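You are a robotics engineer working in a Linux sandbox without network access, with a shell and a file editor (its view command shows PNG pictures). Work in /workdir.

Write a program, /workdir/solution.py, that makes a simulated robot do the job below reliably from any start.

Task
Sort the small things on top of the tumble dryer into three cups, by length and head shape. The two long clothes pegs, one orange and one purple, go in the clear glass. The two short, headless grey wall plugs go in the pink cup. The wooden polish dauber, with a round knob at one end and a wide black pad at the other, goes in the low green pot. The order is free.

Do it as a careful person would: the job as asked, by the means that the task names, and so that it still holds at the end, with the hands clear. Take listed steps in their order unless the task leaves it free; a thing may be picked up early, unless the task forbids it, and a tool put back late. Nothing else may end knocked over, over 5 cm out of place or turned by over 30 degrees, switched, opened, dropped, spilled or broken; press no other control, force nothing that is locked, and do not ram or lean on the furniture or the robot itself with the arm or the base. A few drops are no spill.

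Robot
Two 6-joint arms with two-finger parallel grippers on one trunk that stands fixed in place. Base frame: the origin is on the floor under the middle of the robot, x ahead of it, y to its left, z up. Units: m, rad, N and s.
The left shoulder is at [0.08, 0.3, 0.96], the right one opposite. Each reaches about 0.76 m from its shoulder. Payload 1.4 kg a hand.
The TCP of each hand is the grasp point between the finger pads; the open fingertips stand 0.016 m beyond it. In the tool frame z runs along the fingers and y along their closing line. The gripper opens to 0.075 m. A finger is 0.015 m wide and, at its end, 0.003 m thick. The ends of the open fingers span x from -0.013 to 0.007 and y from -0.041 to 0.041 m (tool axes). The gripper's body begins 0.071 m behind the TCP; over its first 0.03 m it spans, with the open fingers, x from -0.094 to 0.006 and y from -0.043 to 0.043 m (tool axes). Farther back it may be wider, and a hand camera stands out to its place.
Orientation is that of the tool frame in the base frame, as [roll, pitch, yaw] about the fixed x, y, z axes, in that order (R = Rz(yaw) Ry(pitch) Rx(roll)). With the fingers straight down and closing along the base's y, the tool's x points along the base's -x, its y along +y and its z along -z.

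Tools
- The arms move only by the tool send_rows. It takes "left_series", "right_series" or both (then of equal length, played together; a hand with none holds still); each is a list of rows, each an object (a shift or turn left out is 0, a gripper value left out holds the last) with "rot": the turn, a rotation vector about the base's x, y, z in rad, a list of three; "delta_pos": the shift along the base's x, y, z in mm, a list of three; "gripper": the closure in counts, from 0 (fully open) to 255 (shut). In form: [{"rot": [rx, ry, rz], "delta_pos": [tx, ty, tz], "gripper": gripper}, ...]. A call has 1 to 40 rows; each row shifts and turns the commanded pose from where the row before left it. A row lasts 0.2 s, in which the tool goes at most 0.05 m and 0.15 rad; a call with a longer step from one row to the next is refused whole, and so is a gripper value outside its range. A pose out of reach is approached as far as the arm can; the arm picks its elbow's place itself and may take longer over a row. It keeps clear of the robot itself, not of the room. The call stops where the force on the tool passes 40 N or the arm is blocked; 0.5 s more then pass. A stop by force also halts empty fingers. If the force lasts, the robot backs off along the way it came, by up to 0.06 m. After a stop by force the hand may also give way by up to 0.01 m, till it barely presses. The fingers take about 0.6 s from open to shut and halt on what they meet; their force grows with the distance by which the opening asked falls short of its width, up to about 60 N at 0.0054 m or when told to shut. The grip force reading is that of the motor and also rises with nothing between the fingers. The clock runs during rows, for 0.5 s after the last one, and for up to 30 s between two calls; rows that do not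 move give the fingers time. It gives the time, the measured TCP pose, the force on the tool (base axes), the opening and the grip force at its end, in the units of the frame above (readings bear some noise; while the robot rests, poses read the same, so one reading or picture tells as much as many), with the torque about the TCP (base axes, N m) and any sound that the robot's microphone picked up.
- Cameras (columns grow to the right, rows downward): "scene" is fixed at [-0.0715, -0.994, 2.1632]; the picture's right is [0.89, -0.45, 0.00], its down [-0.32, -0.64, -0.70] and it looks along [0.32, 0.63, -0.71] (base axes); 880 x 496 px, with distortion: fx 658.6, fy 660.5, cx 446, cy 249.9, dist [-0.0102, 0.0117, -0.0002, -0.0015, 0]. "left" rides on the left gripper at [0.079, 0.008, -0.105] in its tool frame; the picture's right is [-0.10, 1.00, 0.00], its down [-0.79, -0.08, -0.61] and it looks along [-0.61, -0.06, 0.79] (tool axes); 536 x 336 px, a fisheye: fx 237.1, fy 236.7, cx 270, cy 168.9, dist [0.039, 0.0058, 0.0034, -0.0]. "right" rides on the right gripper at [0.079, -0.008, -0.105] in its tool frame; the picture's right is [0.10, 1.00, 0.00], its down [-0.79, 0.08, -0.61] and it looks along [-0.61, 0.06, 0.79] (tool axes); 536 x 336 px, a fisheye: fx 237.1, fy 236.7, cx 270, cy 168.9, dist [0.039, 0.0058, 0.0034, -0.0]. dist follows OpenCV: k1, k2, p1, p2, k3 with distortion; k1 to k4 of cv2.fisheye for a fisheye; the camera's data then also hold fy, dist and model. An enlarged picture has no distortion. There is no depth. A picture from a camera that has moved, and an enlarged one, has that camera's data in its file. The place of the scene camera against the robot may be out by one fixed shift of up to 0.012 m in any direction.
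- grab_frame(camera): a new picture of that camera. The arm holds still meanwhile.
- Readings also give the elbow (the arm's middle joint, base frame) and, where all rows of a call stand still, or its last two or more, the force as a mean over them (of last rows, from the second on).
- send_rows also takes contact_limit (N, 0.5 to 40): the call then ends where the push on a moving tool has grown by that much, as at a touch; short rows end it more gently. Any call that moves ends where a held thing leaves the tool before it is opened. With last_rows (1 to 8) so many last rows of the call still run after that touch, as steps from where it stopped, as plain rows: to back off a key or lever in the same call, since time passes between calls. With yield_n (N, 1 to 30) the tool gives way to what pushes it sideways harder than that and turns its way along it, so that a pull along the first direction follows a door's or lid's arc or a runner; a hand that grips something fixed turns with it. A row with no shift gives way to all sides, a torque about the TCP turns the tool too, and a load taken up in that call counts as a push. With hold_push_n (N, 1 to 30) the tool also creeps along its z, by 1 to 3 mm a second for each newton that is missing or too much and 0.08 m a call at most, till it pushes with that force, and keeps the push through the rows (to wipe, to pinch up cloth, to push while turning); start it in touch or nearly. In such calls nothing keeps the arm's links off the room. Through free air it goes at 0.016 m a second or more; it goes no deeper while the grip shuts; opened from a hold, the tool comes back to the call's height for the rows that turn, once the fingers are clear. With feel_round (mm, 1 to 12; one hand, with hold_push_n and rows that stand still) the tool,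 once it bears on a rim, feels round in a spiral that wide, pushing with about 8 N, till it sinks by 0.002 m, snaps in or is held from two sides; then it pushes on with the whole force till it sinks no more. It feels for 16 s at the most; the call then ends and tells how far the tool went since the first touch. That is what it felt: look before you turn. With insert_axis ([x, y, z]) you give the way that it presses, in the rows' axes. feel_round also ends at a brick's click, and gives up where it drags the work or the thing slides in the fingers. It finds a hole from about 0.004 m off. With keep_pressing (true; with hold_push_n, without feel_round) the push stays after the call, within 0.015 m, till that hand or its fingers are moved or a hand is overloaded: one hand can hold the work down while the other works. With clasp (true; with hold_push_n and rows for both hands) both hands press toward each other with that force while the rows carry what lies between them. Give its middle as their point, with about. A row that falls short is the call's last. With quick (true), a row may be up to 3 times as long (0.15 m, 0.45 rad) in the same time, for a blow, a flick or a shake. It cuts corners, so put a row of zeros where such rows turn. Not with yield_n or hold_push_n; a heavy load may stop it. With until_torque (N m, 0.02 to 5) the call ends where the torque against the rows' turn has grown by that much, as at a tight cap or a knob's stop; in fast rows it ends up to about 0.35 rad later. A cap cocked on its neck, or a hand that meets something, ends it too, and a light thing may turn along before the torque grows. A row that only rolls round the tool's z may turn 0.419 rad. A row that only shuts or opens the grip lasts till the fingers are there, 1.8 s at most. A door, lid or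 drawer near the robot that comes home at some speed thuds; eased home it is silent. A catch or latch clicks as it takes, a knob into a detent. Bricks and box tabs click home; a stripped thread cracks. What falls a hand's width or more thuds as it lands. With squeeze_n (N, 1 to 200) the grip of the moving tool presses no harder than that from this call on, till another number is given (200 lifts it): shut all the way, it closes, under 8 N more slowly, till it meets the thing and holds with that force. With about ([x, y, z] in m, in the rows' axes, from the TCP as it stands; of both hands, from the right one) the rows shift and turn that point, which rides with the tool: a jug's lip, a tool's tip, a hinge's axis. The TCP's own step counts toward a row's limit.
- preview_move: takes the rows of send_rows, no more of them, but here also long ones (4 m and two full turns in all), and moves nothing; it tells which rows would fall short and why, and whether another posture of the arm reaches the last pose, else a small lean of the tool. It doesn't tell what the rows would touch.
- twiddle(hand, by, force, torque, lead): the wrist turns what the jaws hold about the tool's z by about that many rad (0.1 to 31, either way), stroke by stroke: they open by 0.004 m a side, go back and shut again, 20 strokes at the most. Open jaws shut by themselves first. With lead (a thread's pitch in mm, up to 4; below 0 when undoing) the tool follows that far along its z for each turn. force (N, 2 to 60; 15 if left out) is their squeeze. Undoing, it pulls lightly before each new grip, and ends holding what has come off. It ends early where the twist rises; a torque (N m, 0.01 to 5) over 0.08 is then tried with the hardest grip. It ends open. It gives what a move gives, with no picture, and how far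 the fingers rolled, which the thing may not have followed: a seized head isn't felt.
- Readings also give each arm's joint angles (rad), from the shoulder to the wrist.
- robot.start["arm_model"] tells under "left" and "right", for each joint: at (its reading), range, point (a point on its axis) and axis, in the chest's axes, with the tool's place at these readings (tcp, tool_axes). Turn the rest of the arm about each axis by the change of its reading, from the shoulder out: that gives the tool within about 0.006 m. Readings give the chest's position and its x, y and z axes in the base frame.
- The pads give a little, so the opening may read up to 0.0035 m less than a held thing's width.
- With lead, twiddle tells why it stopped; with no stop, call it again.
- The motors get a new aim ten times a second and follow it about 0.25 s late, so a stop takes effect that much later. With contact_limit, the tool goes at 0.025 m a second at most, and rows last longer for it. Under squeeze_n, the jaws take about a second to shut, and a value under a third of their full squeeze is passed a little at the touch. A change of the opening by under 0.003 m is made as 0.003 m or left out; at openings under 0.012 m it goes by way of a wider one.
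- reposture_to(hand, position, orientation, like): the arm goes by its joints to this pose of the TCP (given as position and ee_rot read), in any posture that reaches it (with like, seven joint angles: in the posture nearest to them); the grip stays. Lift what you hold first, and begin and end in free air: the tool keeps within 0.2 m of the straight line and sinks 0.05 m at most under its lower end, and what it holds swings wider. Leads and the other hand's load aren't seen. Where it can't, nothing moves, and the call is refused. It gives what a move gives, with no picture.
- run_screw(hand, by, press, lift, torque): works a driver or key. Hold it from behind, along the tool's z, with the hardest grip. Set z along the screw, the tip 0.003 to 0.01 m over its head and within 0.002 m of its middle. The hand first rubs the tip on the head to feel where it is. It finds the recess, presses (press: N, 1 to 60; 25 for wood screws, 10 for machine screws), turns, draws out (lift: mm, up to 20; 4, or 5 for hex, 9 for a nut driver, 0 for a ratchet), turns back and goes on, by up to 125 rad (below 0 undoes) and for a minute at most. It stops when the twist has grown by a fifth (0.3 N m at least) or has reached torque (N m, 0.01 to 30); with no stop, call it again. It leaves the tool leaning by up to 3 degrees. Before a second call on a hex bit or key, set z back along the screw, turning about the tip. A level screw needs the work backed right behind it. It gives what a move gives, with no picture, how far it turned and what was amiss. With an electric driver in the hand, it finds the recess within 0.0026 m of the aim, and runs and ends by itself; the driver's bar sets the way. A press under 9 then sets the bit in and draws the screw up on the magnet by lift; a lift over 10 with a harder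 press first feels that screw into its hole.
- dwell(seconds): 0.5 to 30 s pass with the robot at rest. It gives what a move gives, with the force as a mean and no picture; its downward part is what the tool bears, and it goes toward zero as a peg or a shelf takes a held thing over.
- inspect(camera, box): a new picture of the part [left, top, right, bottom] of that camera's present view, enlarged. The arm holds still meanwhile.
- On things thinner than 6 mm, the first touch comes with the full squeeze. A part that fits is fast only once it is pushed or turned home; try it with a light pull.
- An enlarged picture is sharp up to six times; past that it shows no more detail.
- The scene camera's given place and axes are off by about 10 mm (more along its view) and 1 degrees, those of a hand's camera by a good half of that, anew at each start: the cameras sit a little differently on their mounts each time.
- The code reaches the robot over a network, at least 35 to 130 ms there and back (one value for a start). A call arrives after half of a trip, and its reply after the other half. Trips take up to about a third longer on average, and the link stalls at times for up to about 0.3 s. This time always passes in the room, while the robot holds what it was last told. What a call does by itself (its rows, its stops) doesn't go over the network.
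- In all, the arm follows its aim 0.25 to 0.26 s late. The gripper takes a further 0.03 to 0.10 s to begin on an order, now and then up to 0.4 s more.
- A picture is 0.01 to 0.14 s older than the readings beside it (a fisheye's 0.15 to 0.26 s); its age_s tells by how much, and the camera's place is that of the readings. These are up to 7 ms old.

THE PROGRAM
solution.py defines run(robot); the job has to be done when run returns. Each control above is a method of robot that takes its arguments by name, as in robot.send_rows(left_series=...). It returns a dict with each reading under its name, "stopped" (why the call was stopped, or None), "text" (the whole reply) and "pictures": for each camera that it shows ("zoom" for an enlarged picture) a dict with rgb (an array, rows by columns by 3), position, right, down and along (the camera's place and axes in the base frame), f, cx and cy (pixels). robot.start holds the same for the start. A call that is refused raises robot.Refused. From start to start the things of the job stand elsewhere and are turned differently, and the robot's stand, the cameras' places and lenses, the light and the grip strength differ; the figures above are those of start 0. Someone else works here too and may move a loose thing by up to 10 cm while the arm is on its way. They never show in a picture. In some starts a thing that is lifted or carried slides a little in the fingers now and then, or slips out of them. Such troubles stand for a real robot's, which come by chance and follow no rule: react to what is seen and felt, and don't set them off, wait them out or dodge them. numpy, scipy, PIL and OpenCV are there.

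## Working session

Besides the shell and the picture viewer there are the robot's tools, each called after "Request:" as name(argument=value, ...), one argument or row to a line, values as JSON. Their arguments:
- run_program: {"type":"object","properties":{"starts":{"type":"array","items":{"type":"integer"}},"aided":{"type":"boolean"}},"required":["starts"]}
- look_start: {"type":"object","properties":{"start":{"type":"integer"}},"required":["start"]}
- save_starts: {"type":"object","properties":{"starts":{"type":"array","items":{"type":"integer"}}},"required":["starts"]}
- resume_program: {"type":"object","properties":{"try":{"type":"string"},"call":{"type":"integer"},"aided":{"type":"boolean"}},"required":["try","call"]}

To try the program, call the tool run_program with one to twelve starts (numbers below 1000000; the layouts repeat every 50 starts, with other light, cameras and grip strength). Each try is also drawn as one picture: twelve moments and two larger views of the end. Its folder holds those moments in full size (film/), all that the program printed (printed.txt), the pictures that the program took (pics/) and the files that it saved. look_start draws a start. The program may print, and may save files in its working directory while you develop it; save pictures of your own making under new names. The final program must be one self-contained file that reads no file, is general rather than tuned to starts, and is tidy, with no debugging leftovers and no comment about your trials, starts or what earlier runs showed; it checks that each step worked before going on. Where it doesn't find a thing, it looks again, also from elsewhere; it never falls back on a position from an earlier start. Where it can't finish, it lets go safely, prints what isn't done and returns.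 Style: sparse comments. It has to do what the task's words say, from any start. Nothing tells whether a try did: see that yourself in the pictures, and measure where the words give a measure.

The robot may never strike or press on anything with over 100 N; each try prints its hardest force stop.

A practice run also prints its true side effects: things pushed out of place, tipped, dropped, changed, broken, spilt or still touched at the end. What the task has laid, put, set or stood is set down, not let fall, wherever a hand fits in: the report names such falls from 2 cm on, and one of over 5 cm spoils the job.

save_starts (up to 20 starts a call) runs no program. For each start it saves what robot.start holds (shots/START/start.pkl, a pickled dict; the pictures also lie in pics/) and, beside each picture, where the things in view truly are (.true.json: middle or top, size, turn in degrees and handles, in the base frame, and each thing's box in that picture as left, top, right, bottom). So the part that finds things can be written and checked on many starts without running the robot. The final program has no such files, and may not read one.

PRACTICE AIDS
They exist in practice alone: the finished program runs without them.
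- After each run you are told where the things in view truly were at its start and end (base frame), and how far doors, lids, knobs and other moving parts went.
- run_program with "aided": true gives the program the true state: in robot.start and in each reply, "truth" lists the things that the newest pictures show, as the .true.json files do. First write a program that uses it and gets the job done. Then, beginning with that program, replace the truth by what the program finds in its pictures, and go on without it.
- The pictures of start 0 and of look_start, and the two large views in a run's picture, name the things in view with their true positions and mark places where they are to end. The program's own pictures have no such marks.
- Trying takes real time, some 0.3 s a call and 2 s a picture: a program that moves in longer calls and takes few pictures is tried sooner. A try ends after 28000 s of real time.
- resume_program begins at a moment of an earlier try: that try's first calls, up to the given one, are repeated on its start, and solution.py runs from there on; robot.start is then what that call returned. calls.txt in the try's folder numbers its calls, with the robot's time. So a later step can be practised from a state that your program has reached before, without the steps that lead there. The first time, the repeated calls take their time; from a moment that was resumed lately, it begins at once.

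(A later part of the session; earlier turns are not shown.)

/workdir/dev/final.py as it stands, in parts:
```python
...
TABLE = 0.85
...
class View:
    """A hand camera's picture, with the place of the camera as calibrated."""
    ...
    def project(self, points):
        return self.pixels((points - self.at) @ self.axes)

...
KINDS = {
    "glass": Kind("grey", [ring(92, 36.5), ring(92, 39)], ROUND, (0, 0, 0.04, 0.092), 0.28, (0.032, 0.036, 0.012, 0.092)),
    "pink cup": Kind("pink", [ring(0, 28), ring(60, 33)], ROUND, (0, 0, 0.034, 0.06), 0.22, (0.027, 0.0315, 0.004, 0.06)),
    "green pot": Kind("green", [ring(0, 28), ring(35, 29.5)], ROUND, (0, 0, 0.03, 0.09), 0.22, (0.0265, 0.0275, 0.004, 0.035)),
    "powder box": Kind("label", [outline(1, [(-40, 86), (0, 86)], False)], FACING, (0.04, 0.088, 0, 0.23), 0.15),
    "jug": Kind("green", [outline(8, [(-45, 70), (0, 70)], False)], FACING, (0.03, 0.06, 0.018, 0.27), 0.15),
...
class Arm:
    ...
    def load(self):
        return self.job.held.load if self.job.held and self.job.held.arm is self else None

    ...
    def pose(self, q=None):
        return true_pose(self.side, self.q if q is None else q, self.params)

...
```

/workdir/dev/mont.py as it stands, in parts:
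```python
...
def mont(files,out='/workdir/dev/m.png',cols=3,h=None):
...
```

```bash
cd /workdir; cat src/e_job.py src/z_dev.py
```

```text
# ---------------------------------------------------------------- the job

class Job:
    def __init__(self, robot):
        self.robot, self.reply = robot, robot.start
        self.calibration = Calibration()
        self.arms = [Arm(self, side) for side in SIGN]
        self.fixtures = {name: Thing(name, KINDS[name]) for name in ("glass", "pink cup", "green pot", "powder box", "jug", "salt")}
        self.items = [Thing(name, KINDS[name]) for name in ("dauber", "orange peg", "purple peg", "plug", "plug")]
        self.middle, self.held = None, None
        self.random = np.random.default_rng(0)

    def cup_of(self, thing):
        return self.fixtures[GOALS[thing.name]]

    def obstacles(self, *apart):
        carried = self.held and self.held.thing
        return [t for t in [*self.fixtures.values(), *self.items] if t.pose is not None and t not in (carried, *apart)]

    def exposure(self, places):
        """A cost for carrying the held thing near the top's edge or over a wrong cup."""
        cost = 40 * np.maximum(np.abs(places[:, :2] - self.middle).max(1) - HALF_TOP + 0.04, 0)
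        for cup in self.obstacles(self.cup_of(self.held.thing)):
            if cup.kind.hollow:
                cost += 3 * np.clip(2.2 - np.linalg.norm(places[:, :2] - cup.pose[:2], axis=1) / cup.kind.solid[2], 0, 1)
        return cost.mean()

    # Looking

    def picture(self, arm):
        view = View(self.robot.grab_frame(camera=arm.side)["pictures"][arm.side], arm.side, self.reply, arm.params, arm.load)
        if len(self.calibration.views) < 36:
            self.calibration.add(view)
            if self.middle is not None:
                self.calibration.solve([0.006, 0.003, 0.002])
        return view

    def make_way(self, arm):
        for other in self.arms:
            if other is not arm:
                other.travel(other.mirrored(PARK))

    def look_round(self, afresh):
        """Pictures of the whole top by both hands: from the usual places, or from new ones."""
        views = []
        for arm in self.arms:
            self.make_way(arm)
            for q, part in zip(arm.mirrored(SURVEY), PARTS * [1, SIGN[arm.side]]):
                arm.travel(self.viewpoint(arm, self.middle + part, views) if afresh else q)
                arm.grip(0)
                views.append(self.picture(arm))
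        return views

    def survey(self):
        views = self.look_round(False)
        if self.middle is None:
            self.calibrate(views)
        self.take_stock(views)
        for _ in range(2):
            if any(t.pose is None and not t.done and t.kind.yaws != FACING for t in [*self.fixtures.values(), *self.items]):
                self.take_stock(self.look_round(True), anew=False)

    def calibrate(self, views):
        calibration = self.calibration
        for side in SIGN:
            calibration.add(View(self.robot.start["pictures"][side], side, self.robot.start, calibration.params[side]))
            calibration.add_tip([v for v in views if v.side == side])
        calibration.solve([0.06, 0.06, 0.03, 0.03, 0.015, 0.015, 0.008, 0.004, 0.004] + [0.002] * 5)
        for v in views:
            v.develop(calibration.params[v.side])
        self.middle = find_top(views)
        self.take_stock(views)
        for thing in self.obstacles():
            if thing.kind.yaws != FACING:
                level = TABLE + np.mean([layer[0] for layer in thing.kind.layers])
                matches = [(v, refine(thing.kind, [v], thing.pose, 0.01)) for v in views
                           if np.linalg.norm(thing.pose[:2] - v.at[:2]) < 1.5 * (v.at[2] - level)]
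                calibration.add_sightings([(v, np.r_[m.pose[:2], level]) for v, m in matches if m.score > 0.3 and m.share > 0.7])
        calibration.solve([0.004, 0.002, 0.002, 0.002])

    def take_stock(self, views, anew=True):
        """Find what stands on the top, and see which of the coloured things are in their cups."""
        things = [t for t in [*self.fixtures.values(), *sorted(self.items, key=lambda t: t.done)] if anew or t.pose is None]
        for thing in things:
            thing.pose = None
        for thing in things:
            self.locate(thing, views, self.middle, HALF_TOP)
            if thing in self.items and thing.pose is None and thing.kind.cue in HUES and self.cup_of(thing).pose is not None:
                thing.done = colour_inside(thing, self.cup_of(thing), views) > (0.25 if thing.done else 0.5)

    def locate(self, thing, views, middle, span):
        """Look for a thing within span of middle, on the top and where nothing else stands."""
        best = 1.4 if thing.done else 1.0
        thing.pose = None
        others = self.obstacles()
        for kind in (KINDS[name] for name in KINDS if name.endswith(thing.name)):
            for match in search(kind, views, middle, span, 4):
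                spot = np.r_[match.pose[:2], TABLE][None]
                if match.score / kind.least > best and np.abs(spot[0, :2] - self.middle).max() < HALF_TOP:
                    if clearance(spot, others) > 0.008:
                        best, thing.kind, thing.pose = match.score / kind.least, kind, match.pose
        if thing.pose is not None:
            thing.done = False
        return thing.pose is not None

    def viewpoint(self, arm, place, taken):
        """Joint readings from which the hand's camera sees a place well, and from a new side."""
        q = arm.mirrored(self.random.uniform([-1.1, -0.4, 0.5, -0.3, -0.7, -1.9], [0.6, 1.1, 2.4, 1.42, 0.7, 1.9], (40000, 6)))
        p, R = arm.pose(q)
        at, axes = next(v for v in self.calibration.views if v.side == arm.side).in_tool(arm.params)
        at = p + R @ at
        sight = np.r_[place, TABLE] - at
        off = np.linalg.norm(np.einsum("ni,nij->nj", unit(sight), R @ axes) - unit(np.array([0, -0.33, 1])), axis=1)
        cost = 6 * off + 8 * np.linalg.norm(sight, axis=1) + 3 * unit(sight)[:, 2] + 0.3 * np.linalg.norm(q - arm.q, axis=1)
        for v in taken:
            cost += 20 * np.maximum(0.1 - np.linalg.norm(at - v.at, axis=1), 0)
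        few = np.argsort(np.where(p[:, 2] > SAFE + 0.01, cost, np.inf))[:150]
        cloud = placed(arm.points()[::2], p[few], R[few])
        cost = cost[few] + crowding(clearance(cloud, self.obstacles()), 0.04) + np.where(cloud[..., 2].min(1) < SAFE, 1000, 0)
        if self.held:
            cost += [self.exposure(spot[None]) for spot in p[few]]
        return q[few[cost.argmin()]]

    def find(self, arm, thing):
        """Look from several sides for a thing that is no longer where it was."""
        near, views = thing.pose[:2], []
        for _ in range(4):
            arm.travel(self.viewpoint(arm, near, views))
            views.append(self.picture(arm))
            if len(views) > 1 and self.locate(thing, views, near, 0.14):
                return
        raise Trouble(f"the {thing.name} is not to be seen")

    def still_there(self, thing, view):
        """Whether a view has the thing in its place, which it refines: least along a slanting line of sight."""
        seen = refine(thing.kind, [view], thing.pose, 0.016)
        if seen.share < 0.25:
            return True
        sight, shift = unit(thing.frame()[0] - view.at)[:2], seen.pose - thing.pose
        shift[:2] -= sight * (shift[:2] @ sight)
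        if seen.score < 0.8 * thing.kind.least * seen.share or np.linalg.norm(shift[:2]) > 0.01:
            return False
        thing.pose = thing.pose + shift
        return True

    # Planning

    def plan_release(self, plan, limit=100):
        cup = self.cup_of(plan.thing)
        filled = 0.006 * sum(t.done and self.cup_of(t) is cup for t in self.items)
        points = np.vstack([plan.load, hand_points(plan.grip[2])])
        return cheapest(plan.arm, cup, release_steps(plan, cup, filled), points, self.obstacles(plan.thing, cup), limit)

    def plan(self, thing):
        """The best grasp that also allows the release; else the best grasp at all."""
        kind, plans = thing.kind, []
        tilts = np.arange(0, 1.35, 0.12) if kind.yaws == ROUND else np.arange(-0.45, 0.95, 0.15)
        for arm, grip, tilt in itertools.product(self.arms, kind.grips, tilts):
            steps = grasp_steps(kind, grip, tilt)
            grasp = cheapest(arm, thing, steps, hand_points(kind.widths[0]), self.obstacles())
            if grasp:
                plans.append(Plan(thing, arm, grasp, (kind.body - steps[1][0]) @ steps[2][0], tilt, grip))
        if not plans:
            raise Trouble(f"no grasp reaches the {thing.name}")
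        plans.sort(key=lambda plan: plan.grasp.cost)
        best, limit = plans[0], 100
        for plan in plans:
            release = plan.grasp.cost < limit and self.plan_release(plan, limit - plan.grasp.cost)
            if release:
                best, plan.release, limit = plan, release, plan.grasp.cost + release.cost
        return best

    # Doing

    def approach(self, arm, thing, step, opening=None):
        """Come down to just above a step's pose, looking on the way. False if the thing has moved."""
        def above():
            p, R = step.at(thing)
            return arm.upward(p + step.rise * UP, R)

        arm.travel(above()[-1])
        if opening:
            arm.grip(opening)
        if not self.still_there(thing, self.picture(arm)):
            return False
        arm.follow(above()[::-1], 0.018)
        return self.still_there(thing, self.picture(arm))

    def check_hold(self):
        if self.held.arm.width < EMPTY:
            raise Trouble(f"the {self.held.thing.name} has slipped out")

    def open_and_rise(self, arm, opening, rise):
        self.held = None
        arm.grip(opening)
        p, R = arm.pose()
        arm.line(p + rise * UP, R)

    def take(self, thing):
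        for _ in range(4):
            plan = self.plan(thing)
            arm, (opening, least, most) = plan.arm, thing.kind.widths
            self.make_way(arm)
            if not self.approach(arm, thing, plan.grasp, opening):
                self.find(arm, thing)
                continue
            p, R = plan.grasp.at(thing)
            lying = thing.kind.yaws != ROUND
            arm.line(p + (0.016 if lying else 0.022) * UP, R, tries=3)
            arm.line(p - 0.004 * lying * UP, R, 0.006, 1 if lying else 2)
            arm.grip(0)
            if not least < arm.width < most:
                self.open_and_rise(arm, opening, HOVER)
                raise Trouble(f"the fingers missed the {thing.name}")
            self.held = plan
            arm.line(p + HOVER * UP, R, 0.008)
            return self.check_hold()
        raise Trouble(f"the {thing.name} does not stay in its place")

    def deliver(self):
        plan = self.held
        thing, arm, cup = plan.thing, plan.arm, self.cup_of(plan.thing)
        for _ in range(4):
            if not plan.release:
                raise Trouble(f"the {cup.name} is out of reach with this grasp")
            there = self.approach(arm, cup, plan.release)
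            self.check_hold()
            if not there:
                self.find(arm, cup)
                plan.release = self.plan_release(plan)
                continue
            p, R = plan.release.at(cup)
            arm.line(p + plan.release.rise * UP, R, tries=3)
            arm.line(p + 0.012 * UP, R, 0.01)
            arm.line(p, R, 0.005, 2)
            self.check_hold()
            thing.done, thing.pose = True, None
            return self.open_and_rise(arm, plan.grip[2], plan.release.rise)
        raise Trouble(f"the {cup.name} does not stay in its place")

    def put_down(self):
        """Lay what is still held on a free spot that both arms reach, the same way up as it lay."""
        plan = self.held
        if plan and plan.arm.width > EMPTY:
            arm, top = plan.arm, Thing("top", None, np.r_[self.middle, 0])
            spots = grid(np.arange(-0.22, 0.05, 0.02), np.arange(-0.22, 0.23, 0.02), np.arange(0, 2 * np.pi, 0.4))
            origin, axes = spots * [1, 1, 0], turn(2, spots[:, 2])
            places = origin + top.frame()[0]
            cost = 15 * np.hypot(places[:, 0] - 0.43, places[:, 1]) + crowding(clearance(places[:, None], self.obstacles()), 0.12)
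            steps = cost, origin + axes @ plan.grasp.p, axes @ plan.grasp.R, np.full(len(spots), HOVER)
            p, R = (cheapest(arm, top, steps, arm.points(), self.obstacles(), np.inf)).at(top)
            above = arm.upward(p + HOVER * UP, R)
            arm.travel(above[-1])
            arm.follow(above[::-1], 0.018)
            arm.line(p - 0.002 * UP, R, 0.006)
            self.open_and_rise(arm, plan.thing.kind.widths[0], HOVER)
        self.held = None

    def next_thing(self):
        ready = [t for t in self.items if t.pose is not None and self.cup_of(t).pose is not None and t.tries < 6]
        return min(ready, key=lambda t: t.tries, default=None)

    def work(self):
        """Sort what there is, then look at the top again, until a look finds nothing left to do."""
        for _ in range(16):
            try:
                self.put_down()
                self.survey()
                if not self.next_thing():
                    break
                while thing := self.next_thing():
                    thing.tries += 1
                    self.take(thing)
                    self.deliver()
            except (Trouble, self.robot.Refused) as trouble:
                print(f"Looking again: {trouble}")

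    def finish(self):
        try:
            self.put_down()
            self.make_way(None)
        except (Trouble, self.robot.Refused) as trouble:
            print(f"The hands are not clear: {trouble}")
        for thing in self.items:
            if not thing.done:
                where = "was not found" if thing.pose is None else "is still on the top"
                print(f"Not done: the {thing.name} for the {GOALS[thing.name]} {where}")


def run(robot):
    job = Job(robot)
    job.work()
    job.finish()


# ======== development only
import pickle as _pk, time as _tm
np.set_printoptions(precision=1, suppress=True, linewidth=200)
_LOG = []
def _log(*a): _LOG.append(' '.join(map(str, a)))
class _Rec:
    def __init__(s, r): s.r, s.start, s.Refused, s.calls = r, r.start, r.Refused, []
    def __getattr__(s, n):
        def f(**k):
            out = getattr(s.r, n)(**k); s.calls.append((n, k, out)); return out
        return f
def _wrap(cls, name, after):
    f = getattr(cls, name)
    def g(self, *a, **k):
        t0 = _tm.process_time(); out = f(self, *a, **k); after(self, out, _tm.process_time() - t0, *a, **k); return out
    setattr(cls, name, g)
def _mm(p): return np.round(np.asarray(p) * 1000, 1)
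def _where(t): return '%s %s%s' % (t.name, None if t.pose is None else np.r_[_mm(t.pose[:2]), np.degrees(t.pose[2])].round().astype(int), '*' * int(t.done))
def _n(j): return '@%d' % len(j.robot.calls)
def _rel(p):
    r = p.release
    return r and 'rel %.1f tilt %.0f z %.0f foot %.0f' % (r.cost, np.degrees(np.arccos(-r.R[2, 2])), r.p[2] * 1000, 1000 * placed(p.load, r.p, r.R)[:, 2].min())
def _hook():
    _wrap(Job, 'take_stock', lambda j, o, dt, v, **k: _log('STOCK', _n(j), ' | '.join(map(_where, [*j.fixtures.values(), *j.items]))))
    _wrap(Job, 'find', lambda j, o, dt, a, t: _log('FOUND', _n(j), _where(t)))
    _wrap(Job, 'plan', lambda j, p, dt, t: _log('PLAN', _n(j), t.name, p.arm.side, 'tilt %.0f' % np.degrees(p.tilt), p.grip[0], 'cost %.1f' % p.grasp.cost, _rel(p)))
    _wrap(Arm, 'line', lambda a, o, dt, p, R, *x, **k: _log('   line', _n(a.job), _mm(p), 'err', _mm(a.pose()[0] - p), np.degrees(Rotation.from_matrix(a.pose()[1] @ R.T).as_rotvec()), 'F', a.job.reply[a.side + '_force'], 'w', a.width))
    _wrap(Arm, 'grip', lambda a, o, dt, w: (w or a.width > .002) and _log('   grip', _n(a.job), w, a.width, a.job.reply[a.side + '_grasp_force']))
    _wrap(Job, 'calibrate', lambda j, o, dt, v: _log('CAL', _mm(j.middle), *[np.r_[np.degrees(p[:6]), _mm(p[18:])] for p in j.calibration.params.values()]))
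    f = Job.still_there
    def st(j, thing, view):
        p0 = thing.pose.copy(); m = refine(thing.kind, [view], p0, .016); out = f(j, thing, view)
        _log('   see', _n(j), thing.name, 'score %.2f share %.2f' % (m.score, m.share), 'single', _mm((m.pose - p0)[:2]), 'used', _mm((thing.pose - p0)[:2]), '%.0f°' % np.degrees((thing.pose - p0)[2]), '' if out else 'MOVED'); return out
    Job.still_there = st
    ci = colour_inside
    def ci2(thing, cup, views):
        out = ci(thing, cup, views); _log('   inside', thing.name, '%.2f' % out); return out
    globals()['colour_inside'] = ci2
    Trouble.__init__ = lambda s, m: (_log('TROUBLE', m), Exception.__init__(s, m))[1]
_hook()
_run = run
def run(robot):
    rec = _Rec(robot)
    try: _run(rec)
    except BaseException:
        import traceback; _log(traceback.format_exc()); raise
    finally:
        open('log.txt', 'w').write('\n'.join(_LOG) + '\n'); _pk.dump((robot.start, rec.calls), open('calls.pkl', 'wb'))
```

```bash
cd /workdir/dev; ls; ls ../runs | tr '\n' ' '; echo; cat rerun.py replay.py st1.py ev.py rp.py fr.py mont.py; ls ../shots | tr '\n' ' '
```

```text
__pycache__
base.py
cache.py
cal.py
cam.py
chk.py
chk2.py
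col.py
collect.py
devsol.py
ev.py
final.py
fit.py
fr.py
fr2.py
fr3.py
kin.py
lay.py
load.py
m.png
m1.png
mont.py
replay.py
rerun.py
rp.py
see.py
see_old.py
sfm.py
shape.py
st1.py
survey_o.py
survey_t.py
t1.py
t2.py
t3.py
t4.py
t5.py
t6.py
t_plan.py
t_plug.py
t_rel.py
t_rel2.py
t_see.py
tip.py
tr.py
v008.py
vis.py
vis_old.py
003_start4 004_start1 004_start8 005_start4 006_start0 006_start10 006_start12 006_start14 006_start15 006_start17 006_start2 006_start3 006_start30 006_start4 006_start5 006_start7 007_start0 007_start3 008_start1 008_start10 008_start15 008_start21 008_start22 008_start30 008_start31 008_start4 008_start5 008_start8 
"""Replay a recorded run through the program version that made it; keeps each approach picture with what was believed and true."""
import pickle,sys,importlib,numpy as np,copy
from ev import things
NM={'plug':'grey wall plug','orange peg':'orange clothes peg','purple peg':'purple clothes peg','dauber':'polish dauber','pink cup':'dose cup','green pot':'travel pot','glass':'tooth glass'}
class End(BaseException): pass
class Rep:
    class Refused(Exception): pass
    def __init__(s,run): s.start,s.calls=pickle.load(open(f'/workdir/runs/{run}/calls.pkl','rb')); s.i=0
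    def __getattr__(s,n):
        def f(**k):
            if s.i>=len(s.calls) or s.calls[s.i][0]!=n: raise End()
            s.i+=1; return s.calls[s.i-1][2]
        return f
def rerun(run,ver,limit=260):
    M=importlib.import_module(ver); r=Rep(run); r.calls=r.calls[:limit]; j=M.Job(r); out=[]; f=M.Job.still_there; first={}
    def st(j,thing,view):
        arm=[a for a in j.arms if a.side==view.side][0]; T=things(r.calls[r.i-1][2]); p,R=arm.pose()
        d=dict(run=run,i=r.i,name=thing.name,pose=thing.pose.copy(),params=arm.params.copy(),p=p,R=R,q=arm.q,side=arm.side,at=view.at,axes=view.axes,true=[x[0]/1000 for x in T.get(NM[thing.name],[])],held=None,load=arm.load,
               truth=r.calls[r.i-1][2].get('truth'),stock=first.get(id(thing)),pic=r.calls[r.i-1][2]['pictures'][view.side],reply={k:v for k,v in j.reply.items() if k not in('pictures','truth')})
        if j.held: d.update(held=j.held.thing.name,held_true=[x[0]/1000 for x in T.get(NM[j.held.thing.name],[])],held_at=p+R@(j.held.load.min(0)+j.held.load.max(0))/2,grip=j.held.grip)
        out.append(d); return f(j,thing,view)
    g=M.Job.take_stock
    def ts(j,views,**k):
        g(j,views,**k)
        for t in [*j.fixtures.values(),*j.items]:
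            if t.pose is not None: first[id(t)]=t.pose.copy()
    M.Job.still_there=st; M.Job.take_stock=ts
    try: j.work()
    except End: pass
    M.Job.still_there=f; M.Job.take_stock=g
    return out
if __name__=='__main__':
    for run in sys.argv[2:]: pickle.dump(rerun(run,sys.argv[1]),open(f'/workdir/runs/{run}/looks.pkl','wb'))
import pickle,numpy as np,sys
import final as F
from final import *
np.set_printoptions(precision=1,suppress=True,linewidth=220)
def load(run):
    st,calls=pickle.load(open(f'/workdir/runs/{run}/calls.pkl','rb')); shots=[]; last=st
    for i,(n,k,o) in enumerate(calls):
        if n=='grab_frame': shots.append((i+1,k['camera'],o['pictures'][k['camera']],last,o.get('truth')))
        else: last=o
    return st,calls,shots
class R0: pass
def job_from(run):
    st,calls,shots=load(run); r=R0(); r.start=st; j=Job(r); views=[]
    for i,side,pic,rep,tr in shots[:10]:
        v=View(pic,side,rep,j.calibration.params[side]); j.calibration.add(v); views.append(v)
    j.calibrate(views); j.take_stock(views)
    return j,shots,views
def view_of(j,shot,load=None): return View(shot[2],shot[1],shot[3],j.calibration.params[shot[1]],load)
import pickle,glob,sys,numpy as np
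np.set_printoptions(precision=0,suppress=True)
for f in sorted(glob.glob(f'/workdir/runs/{sys.argv[1]}_*/looks.pkl')):
    L=pickle.load(open(f,'rb')); s=f.split('/')[3][4:].ljust(8); seen=0
    for a,b in zip(L,L[1:]):
        if b['held'] and b['i']==a['i']+2 and b['true'] and b['held_true'] and seen<5:
            seen+=1
            yaw=b['q'][0]; B=np.array([[np.cos(yaw),np.sin(yaw),0],[-np.sin(yaw),np.cos(yaw),0],[0,0,1]])
            h=min(b['held_true'],key=lambda p:np.linalg.norm(p-b['held_at'])); eh=B@(h-b['held_at'])*1000
            ec=(B@np.r_[b['true'][0][:2]-b['stock'][:2],0])[:2]*1000
            s+=' |%s%s %2.0f° h%s c%s'%(b['held'][:2],b['side'][0],np.degrees(np.arccos(-b['R'][2,2])),','.join('%3.0f'%x for x in eh),','.join('%2.0f'%x for x in ec))
    print(s)
"""True movements of things between calls, with the hand's place."""
import pickle,sys,numpy as np
np.set_printoptions(precision=0,suppress=True)
KEYS=('grey wall plug','orange clothes peg','purple clothes peg','polish dauber','dose cup','travel pot','tooth glass','salt block')
def things(o):
    T={}
    for t in o.get('truth') or []:
        n={'pink dosing cup':'dose cup','green travel pot':'travel pot'}.get(t['name'],t['name'])
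        if n in KEYS:
            p=np.array(t.get('centre',t.get('top')))*1000
            if n in ('dose cup','travel pot','tooth glass'): p[2]=0
            if not any(np.linalg.norm(p-q)<1.5 for q,_ in T.get(n,[])): T.setdefault(n,[]).append((p,t.get('tilt',0)))
    return T
if __name__=='__main__':
  st,calls=pickle.load(open(f'/workdir/runs/{sys.argv[1]}/calls.pkl','rb'))
  a,b=int(sys.argv[2]),int(sys.argv[3])
  for i,(n,k,o) in enumerate(calls):
    if a<=i+1<=b:
        T=things(o); s=''
        if n=='send_rows':
            side='left' if 'left_series' in k else 'right'; s='%s%2d %s F%s w%.1f %s'%(side[0],len(k[side+'_series']),np.array(o[side+'_position'])*1000,np.array(o[side+'_force']),o[side+'_width']*1000,(o['stopped'] or '')[:40])
        print(i+1,s or 'pic',*[(w,*['%s t%d'%x for x in T[m]]) for w in sys.argv[4:] for m in T if w in m])
import pickle,sys,numpy as np
from final import *
np.set_printoptions(precision=1,suppress=True,linewidth=220)
st,calls=pickle.load(open(f'/workdir/runs/{sys.argv[1]}/calls.pkl','rb'))
t0,t1=float(sys.argv[2]),float(sys.argv[3])
for i,(n,k,o) in enumerate(calls):
    if n=='send_rows' and t0<=o['clock']<=t1:
        side='left' if 'left_series' in k else 'right'; rows=k[side+'_series']
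        d=sum(np.array(r.get('delta_pos',[0,0,0])) for r in rows); w=sum(np.array(r.get('rot',[0,0,0])) for r in rows)
        p,R=pose_of(o,side)
        print(i+1,'%.1f'%o['clock'],side[0],len(rows),'d',d,'w',np.degrees(w),'p',p*1000,'q',np.degrees(inverse(side,p,R)),o[side+'_force'],o[side+'_width'],o['stopped'], o['text'][:int(sys.argv[4])] if len(sys.argv)>4 else '')
import pickle,sys,numpy as np
from final import *
np.set_printoptions(precision=2,suppress=True,linewidth=220)
def series(run,side):
    st,calls=pickle.load(open(f'/workdir/runs/{run}/calls.pkl','rb'))
    p,R=pose_of(st,side); out=[]; qm=inverse(side,p,R); q0=qm
    for i,(n,k,o) in enumerate(calls):
        if n=='send_rows' and side+'_series' in k:
            path=[inverse(side,p,R)]
            for r in k[side+'_series']:
                p=p+np.array(r.get('delta_pos',[0,0,0]))/1000; R=spin(r.get('rot',[0,0,0]))@R; path.append(inverse(side,p,R))
            q1=inverse(side,*pose_of(o,side))
            out.append(dict(i=i+1,t=o['clock'],path=np.array(path),q0=qm,q1=q1,stop=o['stopped'],F=o[side+'_force'])); qm=q1
    return out
if __name__=='__main__':
  for c in series(sys.argv[1],sys.argv[2]):
    print('%3d %3.0f'%(c['i'],c['t']),'dcmd',np.degrees(c['path'][-1]-c['path'][0]).round(1),'dq',np.degrees(c['q1']-c['q0']).round(1),'lag',np.degrees(c['path'][-1]-c['q1']),'q',np.degrees(c['q1'][1:4]).round())
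import cv2,sys,numpy as np
def mont(files,out='/workdir/dev/m.png',cols=3,h=None):
    ims=[cv2.imread(f) if isinstance(f,str) else f for f in files]
    if h: ims=[cv2.resize(i,(int(i.shape[1]*h/i.shape[0]),h),interpolation=cv2.INTER_AREA if h<i.shape[0] else cv2.INTER_CUBIC) for i in ims]
    rows=[]
    for k in range(0,len(ims),cols):
        r=ims[k:k+cols]; H=max(i.shape[0] for i in r)
        rows.append(np.hstack([np.pad(i,((0,H-i.shape[0]),(0,2),(0,0))) for i in r]))
    W=max(r.shape[1] for r in rows)
    cv2.imwrite(out,np.vstack([np.pad(r,((0,2),(0,W-r.shape[1]),(0,0))) for r in rows]))
if __name__=='__main__':
    mont(sys.argv[3:],cols=int(sys.argv[1]),h=int(sys.argv[2]) or None)
0 1 10 12 13 14 15 16 17 18 19 2 20 21 22 23 24 25 26 27 28 29 3 30 31 32 33 34 35 36 37 38 39 4 5 6 7 8 9 
```

```bash
cd /workdir; cat runs/008_start21/log.txt | cut -c1-220
```

```text
STOCK @26 glass [ 578 -228    0] | pink cup [576 185   0] | green pot [696  81   0] | powder box [814 -61   5] | jug [834 143  -5] | salt [ 728 -240    2] | dauber [626 -56   0] | orange peg [ 462 -166    7] | purple peg
CAL [650.   4.] [ 0.1  0.1  0.4  3.  -0.9 -2.3  0.6  0.9  2.6] [ 0.1  0.3  0.3  5.6 -1.8 -2.7 -0.6 -0.9  2.6]
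STOCK @26 glass [ 579 -230    0] | pink cup [577 186   0] | green pot [699  80   0] | powder box [818 -61   5] | jug [831 146   5] | salt [ 733 -241    2] | dauber [626 -55   0] | orange peg [ 462 -167    7] | purple peg
PLAN @26 dauber left tilt 55 0 cost 2.0 rel 0.8 tilt 55 z 78 foot 4
   grip @29 0.058 0.058 0.0
   see @30 dauber score 0.24 share 0.64 single [ 5. -5.] used [ 1.9 -2.7] 0° 
   see @32 dauber score 0.26 share 0.61 single [-3.  5.] used [0.1 2.6] 0° 
   line @33 [623.2 -51.9 946.4] err [-0.9  0.  -1.1] [ 0.   0.1 -0.1] F [7.6, -5.8, 0.6] w 0.058
   line @34 [623.2 -51.9 924.4] err [0.  0.5 1.1] [-0.1 -0.2 -0. ] F [0.2, -0.3, 1.3] w 0.058
   grip @35 0 0.0245 16.3
   line @36 [623.2 -51.9 954.4] err [-0.2  0.9 -1.9] [ 0.1  0.1 -0. ] F [-2.1, 1.8, -2.1] w 0.0245
   see @39 green pot score 0.00 share 0.00 single [-16. -16.] used [0. 0.] 0° 
   see @41 green pot score 0.16 share 0.58 single [-4.  1.] used [-1.5  0.2] 0° 
   line @44 [691.9  81.6 973.4] err [-1.2  0.7 -0.1] [-0.   0.2  0.1] F [-8.3, 4.0, -2.8] w 0.0245
   line @45 [691.9  81.6 940.4] err [-0.9  0.1 -5.8] [0.2 0.5 0.1] F [7.0, -3.8, 0.9] w 0.0245
   line @46 [691.9  81.6 928.4] err [-0.5  0.3  2. ] [-0.   0.   0.1] F [1.7, -0.2, -0.2] w 0.0245
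   grip @47 0.05 0.0505 0.1
   line @48 [692.2  81.3 976.4] err [ 1.1 -0.4  9.5] [-0.6 -1.3 -0.2] F [-8.6, 3.4, -1.7] w 0.0505
PLAN @48 orange peg right tilt -0 0.022 cost 3.5 rel 2.4 tilt 52 z 84 foot 28
   grip @52 0.044 0.0439 0.0
   see @53 orange peg score 0.70 share 0.95 single [0. 1.] used [-0.  1.] 0° 
   see @55 orange peg score 0.00 share 0.85 single [11. 16.] used [0. 0.] 0° MOVED
FOUND @60 orange peg [ 425 -199  353]
PLAN @60 orange peg right tilt 9 0.022 cost 0.9 rel 3.0 tilt 58 z 87 foot 33
   grip @61 0.044 0.0439 0.0
   see @62 orange peg score 0.71 share 0.95 single [-1.  0.] used [-0.9  0. ] 0° 
   see @64 orange peg score 0.69 share 0.95 single [0. 0.] used [0. 0.] 0° 
   line @65 [ 444.1 -201.5  882.8] err [ 1.1 -0.1  0.3] [ 0.   0.1 -0. ] F [0.4, -1.0, 1.4] w 0.0439
   line @66 [ 444.1 -201.5  862.8] err [0.9 0.1 5.1] [-0.  -0.   0.1] F [2.9, 0.3, 5.6] w 0.0439
   grip @67 0 0.011 17.9
   line @68 [ 444.1 -201.5  896.8] err [-0.9 -0.7 -1.8] [-0.2  0.1 -0. ] F [1.0, -1.2, -2.3] w 0.011
   see @71 glass score 0.42 share 0.59 single [-2. -1.] used [-1.3 -0.9] 0° 
   see @73 glass score 0.53 share 0.71 single [-3.  0.] used [-1.8  0.2] 0° 
   line @74 [ 582.3 -230.2 1009.8] err [-0.4 -0.2 -3. ] [-0.   0.5  0.1] F [4.7, 1.3, -0.2] w 0.0112
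   line @75 [ 582.3 -230.2  949.1] err [-0.8 -0.9 -0.2] [ 0.1  0.  -0. ] F [-0.7, 0.1, 1.4] w 0.0112
   line @76 [ 582.3 -230.2  937.1] err [-0.3  0.5  0.2] [0.1 0.  0.2] F [-0.7, 0.7, 2.0] w 0.0112
   grip @77 0.026 0.0262 0.0
   line @78 [ 582.  -229.9 1009.8] err [ 0.3 -0.4 -0.3] [ 0.  -0.  -0.2] F [-0.3, -0.2, -2.5] w 0.0262
PLAN @78 purple peg right tilt 9 0.022 cost 0.2 rel 2.6 tilt 58 z 87 foot 33
   grip @80 0.044 0.0443 0.1
   see @81 purple peg score 0.13 share 0.43 single [ 4. 16.] used [0. 0.] 0° MOVED
FOUND @85 purple peg [ 482 -126   37]
PLAN @85 purple peg right tilt -0 0.022 cost 0.6 rel 2.0 tilt 52 z 84 foot 28
   grip @86 0.044 0.0443 0.1
   see @87 purple peg score 0.47 share 0.94 single [16. 10.] used [0. 0.] 0° MOVED
FOUND @91 purple peg [ 500 -113   37]
PLAN @91 purple peg right tilt 9 0.022 cost 0.2 rel 2.6 tilt 58 z 87 foot 33
   grip @92 0.044 0.0443 0.1
   see @93 purple peg score 0.15 share 0.49 single [ 7. 16.] used [0. 0.] 0° MOVED
FOUND @97 purple peg [ 501 -112   37]
PLAN @97 purple peg right tilt 9 0.022 cost 0.2 rel 2.6 tilt 58 z 87 foot 33
   grip @98 0.044 0.0443 0.1
   see @99 purple peg score 0.37 share 0.74 single [16.  7.] used [0. 0.] 0° MOVED
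FOUND @103 purple peg [ 488 -118   37]
TROUBLE the purple peg does not stay in its place
   inside dauber 0.83
   inside orange peg 0.88
STOCK @127 glass [ 579 -230    0] | pink cup [578 189   0] | green pot [680  90   0] | powder box [820 -60   5] | jug [822 147  -5] | salt [ 734 -242    2] | dauber None* | orange peg None* | purple peg [ 501 -111   37] 
PLAN @127 plug left tilt -17 0.006 cost 0.6 rel 1.4 tilt 24 z 41 foot 10
   grip @130 0.034 0.034 0.1
   see @131 plug score 0.58 share 0.93 single [2. 1.] used [2. 1.] 0° 
   see @133 plug score 0.42 share 0.95 single [3. 1.] used [3.  0.9] -2° 
   line @134 [458.7  35.4 883.4] err [ 0.7 -0.1  0.8] [ 0.  -0.4 -0. ] F [-3.5, 1.8, 0.3] w 0.034
   line @135 [458.7  35.4 863.4] err [-0.6  0.4  6.5] [-0.5  0.1  0. ] F [-1.0, 0.1, 3.5] w 0.034
   grip @136 0 0.0074 17.2
   line @137 [458.7  35.4 897.4] err [ 0.3  1.  -2.2] [0.3 0.2 0.2] F [-0.7, 0.1, -1.9] w 0.0074
   see @140 pink cup score 0.48 share 0.94 single [ 4. -1.] used [ 3.  -0.7] 0° 
   see @142 pink cup score 0.37 share 0.90 single [-15.   4.] used [-9.6  2.2] 0° 
   line @144 [569.7 190.9 955.2] err [-1.4  0.3  0.5] [ 0.1  0.1 -0.1] F [0.1, 0.1, -2.6] w 0.0074
   line @145 [569.7 190.9 902.7] err [-0.2  0.5 -2.4] [-0.   0.  -0.1] F [2.6, -1.1, 0.5] w 0.0074
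   line @146 [569.7 190.9 890.7] err [0.  0.5 1.1] [ 0.1 -0.2  0. ] F [4.8, -1.2, 2.0] w 0.0074
   grip @147 0.018 0.0175 0.0
   line @148 [569.8 191.5 956.1] err [0.8 0.6 4.4] [-0.1 -0.8  0.1] F [-6.8, 1.2, -2.2] w 0.0175
PLAN @148 plug left tilt -9 -0.006 cost 0.1 rel 1.2 tilt 24 z 41 foot 13
   grip @151 0.034 0.0344 0.1
   see @152 plug score 0.42 share 0.94 single [1. 0.] used [0.9 0. ] 0° 
   see @154 plug score 0.25 share 0.95 single [1. 1.] used [0.9 1. ] 0° 
   line @155 [383.4 124.1 882.9] err [0.3 0.3 0.3] [-0.2 -0.1 -0.3] F [-1.8, -0.5, 1.8] w 0.0344
   line @156 [383.4 124.1 862.9] err [ 1.4 -0.8  7.6] [-0.1 -0.2  0. ] F [6.0, -2.7, 7.1] w 0.0344
   grip @157 0 0.0072 27.7
   line @158 [383.4 124.1 896.9] err [-0.4  0.9 -3.8] [0.2 0.4 0. ] F [0.9, 0.3, -2.1] w 0.0072
   see @161 pink cup score 0.45 share 0.94 single [ 6. -1.] used [ 4.5 -0.5] 0° 
   see @163 pink cup score 0.39 share 0.90 single [-14.   3.] used [-9.1  1.3] 0° 
   line @166 [566.3 191.5 952.1] err [-0.3  0.9 -3.3] [ 0.1  0.1 -0. ] F [1.3, -0.6, 0.1] w 0.0072
   line @167 [566.3 191.5 902.7] err [-1.8 -1.1 -4.6] [ 0.   0.5 -0.2] F [0.6, 0.4, -1.0] w 0.0072
   line @168 [566.3 191.5 890.7] err [0.1 0.5 2.5] [-0.2  0.1  0.2] F [0.3, 0.0, 0.6] w 0.0072
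   grip @169 0.018 0.0182 0.1
   line @170 [566.3 192.  950.5] err [0.5 0.3 2. ] [-0.1 -0.2  0. ] F [-6.7, 1.1, -3.4] w 0.0182
PLAN @170 purple peg right tilt 9 0.022 cost 0.2 rel 2.6 tilt 58 z 87 foot 33
   grip @174 0.044 0.0435 0.1
   see @175 purple peg score 0.47 share 0.62 single [11.  5.] used [0. 0.] 0° MOVED
FOUND @179 purple peg [ 500 -110   37]
PLAN @179 purple peg right tilt 9 0.022 cost 0.2 rel 2.6 tilt 58 z 87 foot 33
   grip @180 0.044 0.0435 0.0
   see @181 purple peg score 0.17 share 0.51 single [16. 16.] used [0. 0.] 0° MOVED
FOUND @185 purple peg [ 501 -111   37]
PLAN @185 purple peg right tilt 9 0.022 cost 0.2 rel 2.6 tilt 58 z 87 foot 33
   grip @186 0.044 0.0435 0.0
   see @187 purple peg score 0.23 share 0.64 single [16.  5.] used [0. 0.] 0° MOVED
FOUND @191 purple peg [ 501 -111   37]
PLAN @191 purple peg right tilt 9 0.022 cost 0.2 rel 2.6 tilt 58 z 87 foot 33
   grip @192 0.044 0.0435 0.1
   see @193 purple peg score 0.41 share 0.66 single [16.  4.] used [0. 0.] 0° MOVED
FOUND @197 purple peg [ 501 -113   37]
TROUBLE the purple peg does not stay in its place
   inside dauber 0.83
   inside orange peg 0.88
STOCK @221 glass [ 579 -230    0] | pink cup [568 191   0] | green pot [679  90   0] | powder box [819 -60   5] | jug [807 147  -7] | salt [ 734 -242    2] | dauber None* | orange peg None* | purple peg [ 501 -111   37] 
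PLAN @221 purple peg right tilt 9 0.022 cost 0.2 rel 2.6 tilt 58 z 87 foot 33
   grip @223 0.044 0.0445 0.0
   see @224 purple peg score 0.36 share 0.47 single [11.  4.] used [0. 0.] 0° MOVED
FOUND @228 purple peg [ 502 -113   37]
PLAN @228 purple peg right tilt 9 0.022 cost 0.2 rel 2.6 tilt 58 z 87 foot 33
   grip @229 0.044 0.0445 0.0
   see @230 purple peg score 0.58 share 0.77 single [12. 10.] used [0. 0.] 0° MOVED
FOUND @234 purple peg [ 500 -110   34]
PLAN @234 purple peg right tilt 9 0.022 cost 0.2 rel 2.6 tilt 58 z 87 foot 33
   grip @235 0.044 0.0445 0.1
   see @236 purple peg score 0.16 share 0.47 single [15. 15.] used [0. 0.] 0° MOVED
FOUND @240 purple peg [ 482 -116   37]
PLAN @240 purple peg right tilt 9 0.022 cost 0.2 rel 2.6 tilt 58 z 87 foot 33
   grip @241 0.044 0.0445 0.1
   see @242 purple peg score 0.50 share 0.65 single [16.  2.] used [0. 0.] 0° MOVED
FOUND @246 purple peg [ 497 -115   37]
TROUBLE the purple peg does not stay in its place
   inside dauber 0.83
   inside orange peg 0.88
STOCK @269 glass [ 579 -230    0] | pink cup [568 191   0] | green pot [680  90   0] | powder box [820 -60   5] | jug [822 147  -5] | salt [ 734 -241    2] | dauber None* | orange peg None* | purple peg [ 501 -111   37] 
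PLAN @269 purple peg right tilt 9 0.022 cost 0.2 rel 2.6 tilt 58 z 87 foot 33
   grip @271 0.044 0.0439 0.1
   see @272 purple peg score 0.36 share 0.47 single [10.  3.] used [9.4 2.4] 0° 
TROUBLE stopped in row 7 (right hand): the force on the tool passed its limit at 40 N (the readings are from after the stop); the commanded pose is now the measured one
TROUBLE stopped in row 6 (right hand): the force on the tool passed its limit at 40 N (the readings are from after the stop); the commanded pose is now the measured one
   inside dauber 0.83
   inside orange peg 0.88
STOCK @298 glass [ 578 -230    0] | pink cup [568 191   0] | green pot [679  90   0] | powder box [819 -59   5] | jug [822 147  -5] | salt [ 728 -241    0] | dauber None* | orange peg None* | purple peg [ 501 -111   37] 
PLAN @298 purple peg right tilt 9 0.022 cost 0.2 rel 2.6 tilt 58 z 87 foot 33
   grip @300 0.044 0.0439 0.0
   see @301 purple peg score 0.41 share 0.53 single [14.  6.] used [0. 0.] 0° MOVED
FOUND @305 purple peg [ 502 -112   37]
PLAN @305 purple peg right tilt 9 0.022 cost 0.2 rel 2.6 tilt 58 z 87 foot 33
   grip @306 0.044 0.0439 0.0
   see @307 purple peg score 0.19 share 0.59 single [11. 16.] used [0. 0.] 0° MOVED
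FOUND @311 purple peg [ 502 -113   37]
PLAN @311 purple peg right tilt 9 0.022 cost 0.2 rel 2.6 tilt 58 z 87 foot 33
   grip @312 0.044 0.0439 0.1
   see @313 purple peg score 0.37 share 0.69 single [16.  8.] used [0. 0.] 0° MOVED
FOUND @317 purple peg [ 501 -111   37]
PLAN @317 purple peg right tilt 9 0.022 cost 0.2 rel 2.6 tilt 58 z 87 foot 33
   grip @318 0.044 0.0439 0.1
   see @319 purple peg score 0.19 share 0.71 single [14. 16.] used [0. 0.] 0° MOVED
FOUND @323 purple peg [ 500 -113   37]
TROUBLE the purple peg does not stay in its place
   inside dauber 0.83
   inside orange peg 0.88
STOCK @346 glass [ 579 -230    0] | pink cup [568 191   0] | green pot [680  90   0] | powder box [819 -60   5] | jug [807 147  -7] | salt [ 734 -241    2] | dauber None* | orange peg None* | purple peg [ 501 -111   37] 
PLAN @346 purple peg right tilt 9 0.022 cost 0.2 rel 2.6 tilt 58 z 87 foot 33
   grip @348 0.044 0.0439 0.0
   see @349 purple peg score 0.44 share 0.57 single [9. 3.] used [8.4 2.4] -2° 
   see @351 purple peg score 0.61 share 0.95 single [-13.  -7.] used [0. 0.] 0° MOVED
FOUND @356 purple peg [ 500 -113   37]
PLAN @356 purple peg right tilt 9 0.022 cost 0.2 rel 2.6 tilt 58 z 87 foot 33
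   grip @358 0.044 0.0439 0.1
   see @359 purple peg score 0.08 share 0.27 single [16. 16.] used [0. 0.] 0° MOVED
FOUND @363 purple peg [ 499 -112   37]
PLAN @363 purple peg right tilt 9 0.022 cost 0.2 rel 2.6 tilt 58 z 87 foot 33
   grip @364 0.044 0.0439 0.1
   see @365 purple peg score 0.30 share 0.66 single [16.  5.] used [0. 0.] 0° MOVED
FOUND @369 purple peg [ 501 -111   37]
PLAN @369 purple peg right tilt 9 0.022 cost 0.2 rel 2.6 tilt 58 z 87 foot 33
   grip @370 0.044 0.0439 0.1
   see @371 purple peg score 0.21 share 0.62 single [16.  3.] used [0. 0.] 0° MOVED
FOUND @375 purple peg [ 501 -111   37]
TROUBLE the purple peg does not stay in its place
   inside dauber 0.83
   inside orange peg 0.88
STOCK @398 glass [ 578 -230    0] | pink cup [568 191   0] | green pot [680  90   0] | powder box [819 -60   5] | jug [822 147  -5] | salt [ 734 -242    2] | dauber None* | orange peg None* | purple peg [ 500 -112   37] 
```

```bash
cd /workdir/dev; cat > ov.py <<'EOF'
"""Overlay of believed (red) and true-centred (green) outlines on approach pictures."""
import pickle,sys,numpy as np,cv2
from final import *
from mont import mont
def vw(d): 
    v=View(d['pic'],d['side'],d['reply'],d['params'],d['load']); v.at,v.axes=d['at'],d['axes']; return v
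def draw(img,v,kind,pose,col,S):
    for z,pts,n,w in kind.layers:
        P=pts[w>0]*np.exp(1j*pose[2])/1000
        for u in v.project(np.c_[P.real+pose[0],P.imag+pose[1],0*P.real+TABLE+z]): cv2.circle(img,tuple((u*S).round().astype(int)),1,col,-1)
def pic(d,S=1):
    v=vw(d); img=cv2.resize(v.rgb[...,::-1],None,fx=S,fy=S).copy()
    draw(img,v,KINDS[d['name']],d['pose'],(0,0,255),S)
    cs,_=cv2.findContours(cv2.resize(v.free,None,fx=S,fy=S),cv2.RETR_LIST,cv2.CHAIN_APPROX_NONE); cv2.drawContours(img,cs,-1,(255,128,0),1)
    cv2.putText(img,'%s @%d %s'%(d['run'][4:],d['i'],d['name']),(5,15),0,.5,(0,255,255))
    return img
if __name__=='__main__':
    ims=[]
    for a in sys.argv[1:]:
        run,ii=a.split(':'); L=pickle.load(open(f'/workdir/runs/{run}/looks.pkl','rb'))
        ims+=[pic(d) for d in L if str(d['i']) in ii.split(',')]
    mont(ims,cols=3)
EOF
python ov.py 008_start21:30,32,39,41,81,93,140,142,53; python ev.py 008_start21 24 50 dauber pot; python rp.py 008_start21 0 10000 | awk '$1>=269 && $1<=276' | cut -c1-250
```

```text
24 pic ('dauber', '[626. -52. 892.] t0') ('pot', '[703.  79.   0.] t0')
25 r 8 [ 443.   45. 1009.] F[4. 3. 2.] w0.0  ('dauber', '[626. -52. 892.] t0') ('pot', '[703.  79.   0.] t0')
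26 pic ('dauber', '[626. -52. 892.] t0') ('pot', '[703.  79.   0.] t0')
27 r24 [ 281. -505. 1050.] F[ 2. -1.  1.] w0.0  ('dauber', '[626. -52. 892.] t0') ('pot', '[703.  79.   0.] t0')
28 l22 [ 613.  -59. 1009.] F[-7.  5. -2.] w0.0  ('dauber', '[626. -52. 892.] t0') ('pot', '[703.  79.   0.] t0')
29 l 1 [ 615.  -60. 1011.] F[-1.  0.  1.] w58.0  ('dauber', '[626. -52. 892.] t0') ('pot', '[703.  79.   0.] t0')
30 pic ('dauber', '[626. -52. 892.] t0') ('pot', '[703.  79.   0.] t0')
31 l 4 [617. -63. 965.] F[12. -8.  2.] w58.0  ('dauber', '[626. -52. 892.] t0') ('pot', '[703.  79.   0.] t0')
32 pic ('dauber', '[626. -52. 892.] t0') ('pot', '[703.  79.   0.] t0')
33 l 2 [617. -59. 960.] F[ 8. -6.  1.] w58.0  ('dauber', '[626. -52. 892.] t0') ('pot', '[703.  79.   0.] t0')
34 l 8 [618. -59. 941.] F[ 0. -0.  1.] w58.0  ('dauber', '[626. -52. 892.] t0') ('pot', '[703.  79.   0.] t0')
35 l 1 [620. -58. 939.] F[ 1. -1.  2.] w24.5  ('dauber', '[626. -52. 893.] t0') ('pot', '[703.  79.   0.] t0')
36 l 8 [618. -58. 968.] F[-2.  2. -2.] w24.5  ('dauber', '[624. -52. 920.] t1') ('pot', '[703.  79.   0.] t0')
37 l 7 [ 615.  -56. 1065.] F[-9.  5. -5.] w24.5  ('dauber', '[ 621.  -50. 1016.] t3') ('pot', '[703.  79.   0.] t0')
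38 l 7 [ 687.   78. 1055.] F[ 9. -5.  3.] w24.5  ('dauber', '[ 694.   80. 1007.] t4') ('pot', '[703.  79.   0.] t0')
39 pic ('dauber', '[ 694.   80. 1007.] t4') ('pot', '[703.  79.   0.] t0')
40 l 8 [688.  77. 984.] F[11. -4.  2.] w24.5  ('dauber', '[693.  82. 937.] t1') ('pot', '[703.  79.   0.] t0')
41 pic ('dauber', '[693.  82. 936.] t1') ('pot', '[703.  79.   0.] t0')
42 l 2 [685.  78. 985.] F[ 4. -1.  0.] w24.5  ('dauber', '[691.  83. 938.] t1') ('pot', '[703.  79.   0.] t0')
43 l 2 [687.  76. 992.] F[13. -6.  3.] w24.5  ('dauber', '[694.  82. 945.] t1') ('pot', '[703.  79.   0.] t0')
44 l 3 [685.  78. 987.] F[-8.  4. -3.] w24.5  ('dauber', '[692.  83. 942.] t0') ('pot', '[703.  79.   0.] t0')
45 l 5 [686.  77. 949.] F[ 7. -4.  1.] w24.5  ('dauber', '[686.  84. 903.] t12') ('pot', '[681.  87.   0.] t0')
46 l 3 [686.  77. 945.] F[ 2. -0. -0.] w24.5  ('dauber', '[686.  84. 899.] t11') ('pot', '[681.  87.   0.] t0')
47 l 1 [687.  76. 946.] F[ 3. -1. -0.] w50.5  ('dauber', '[675.  86. 896.] t0') ('pot', '[681.  87.   0.] t0')
48 l 5 [ 687.   76. 1000.] F[-9.  3. -2.] w50.5  ('dauber', '[675.  86. 896.] t0') ('pot', '[681.  87.   0.] t0')
49 l 3 [ 688.   77. 1020.] F[-9.  3. -2.] w50.5  ('dauber', '[675.  86. 896.] t0') ('pot', '[681.  87.   0.] t0')
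50 l19 [ 282.  505. 1053.] F[3. 1. 2.] w50.5  ('dauber', '[675.  86. 896.] t0') ('pot', '[681.  87.   0.] t0')
270 492.8 r 15 d [  73.3 -137.1  -15.1] w [  14.4   36.1 -107.8] p [ 523.3  -83.6 1006.2] q [24.6 47.9 31.4 74.9  3.6 -9. ] [-12.1, -5.2, -7.7] 0.0 None 
271 494.0 r 1 d [0 0 0] w [0. 0. 0.] p [ 532.3  -80.3 1009.2] q [24.7 48.9 29.4 73.9  3.2 -8.9] [-7.8, -3.6, -5.1] 0.0439 None 
273 496.0 r 8 d [  7.5   2.4 -92.7] w [-2.9  7.4  0.5] p [548.3 -74.1 916.4] q [24.4 60.  28.9 70.2  3.8 -8.9] [8.0, 3.7, 0.0] 0.0439 stopped in row 7 (right hand): the force on the tool passed its limit at 40 N (the readings are from after the stop)
274 497.8 r 7 d [-1.8 -0.9 87.2] w [ 3.6 -8.5 -0. ] p [545.1 -74.6 969.3] q [24.4 54.2 28.5 71.7  4.  -9. ] [5.6, 2.4, 1.8] 0.0439 stopped in row 6 (right hand): the force on the tool passed its limit at 40 N (the readings are from after the stop); t
275 499.2 r 4 d [-0.9 -0.4 37.5] w [ 1.8 -4.2 -0. ] p [ 544.8  -74.7 1004.1] q [24.5 50.1 29.1 70.9  3.8 -8.9] [9.8, 3.9, 3.1] 0.0439 None 
276 503.0 r 16 d [-264.9 -431.2   44. ] w [  1.6   7.1 -77.6] p [ 281.5 -506.7 1060.4] q [-42.9  -3.4  90.   69.5  -0.2   0.1] [4.2, -3.1, 4.7] 0.0439 None 
```

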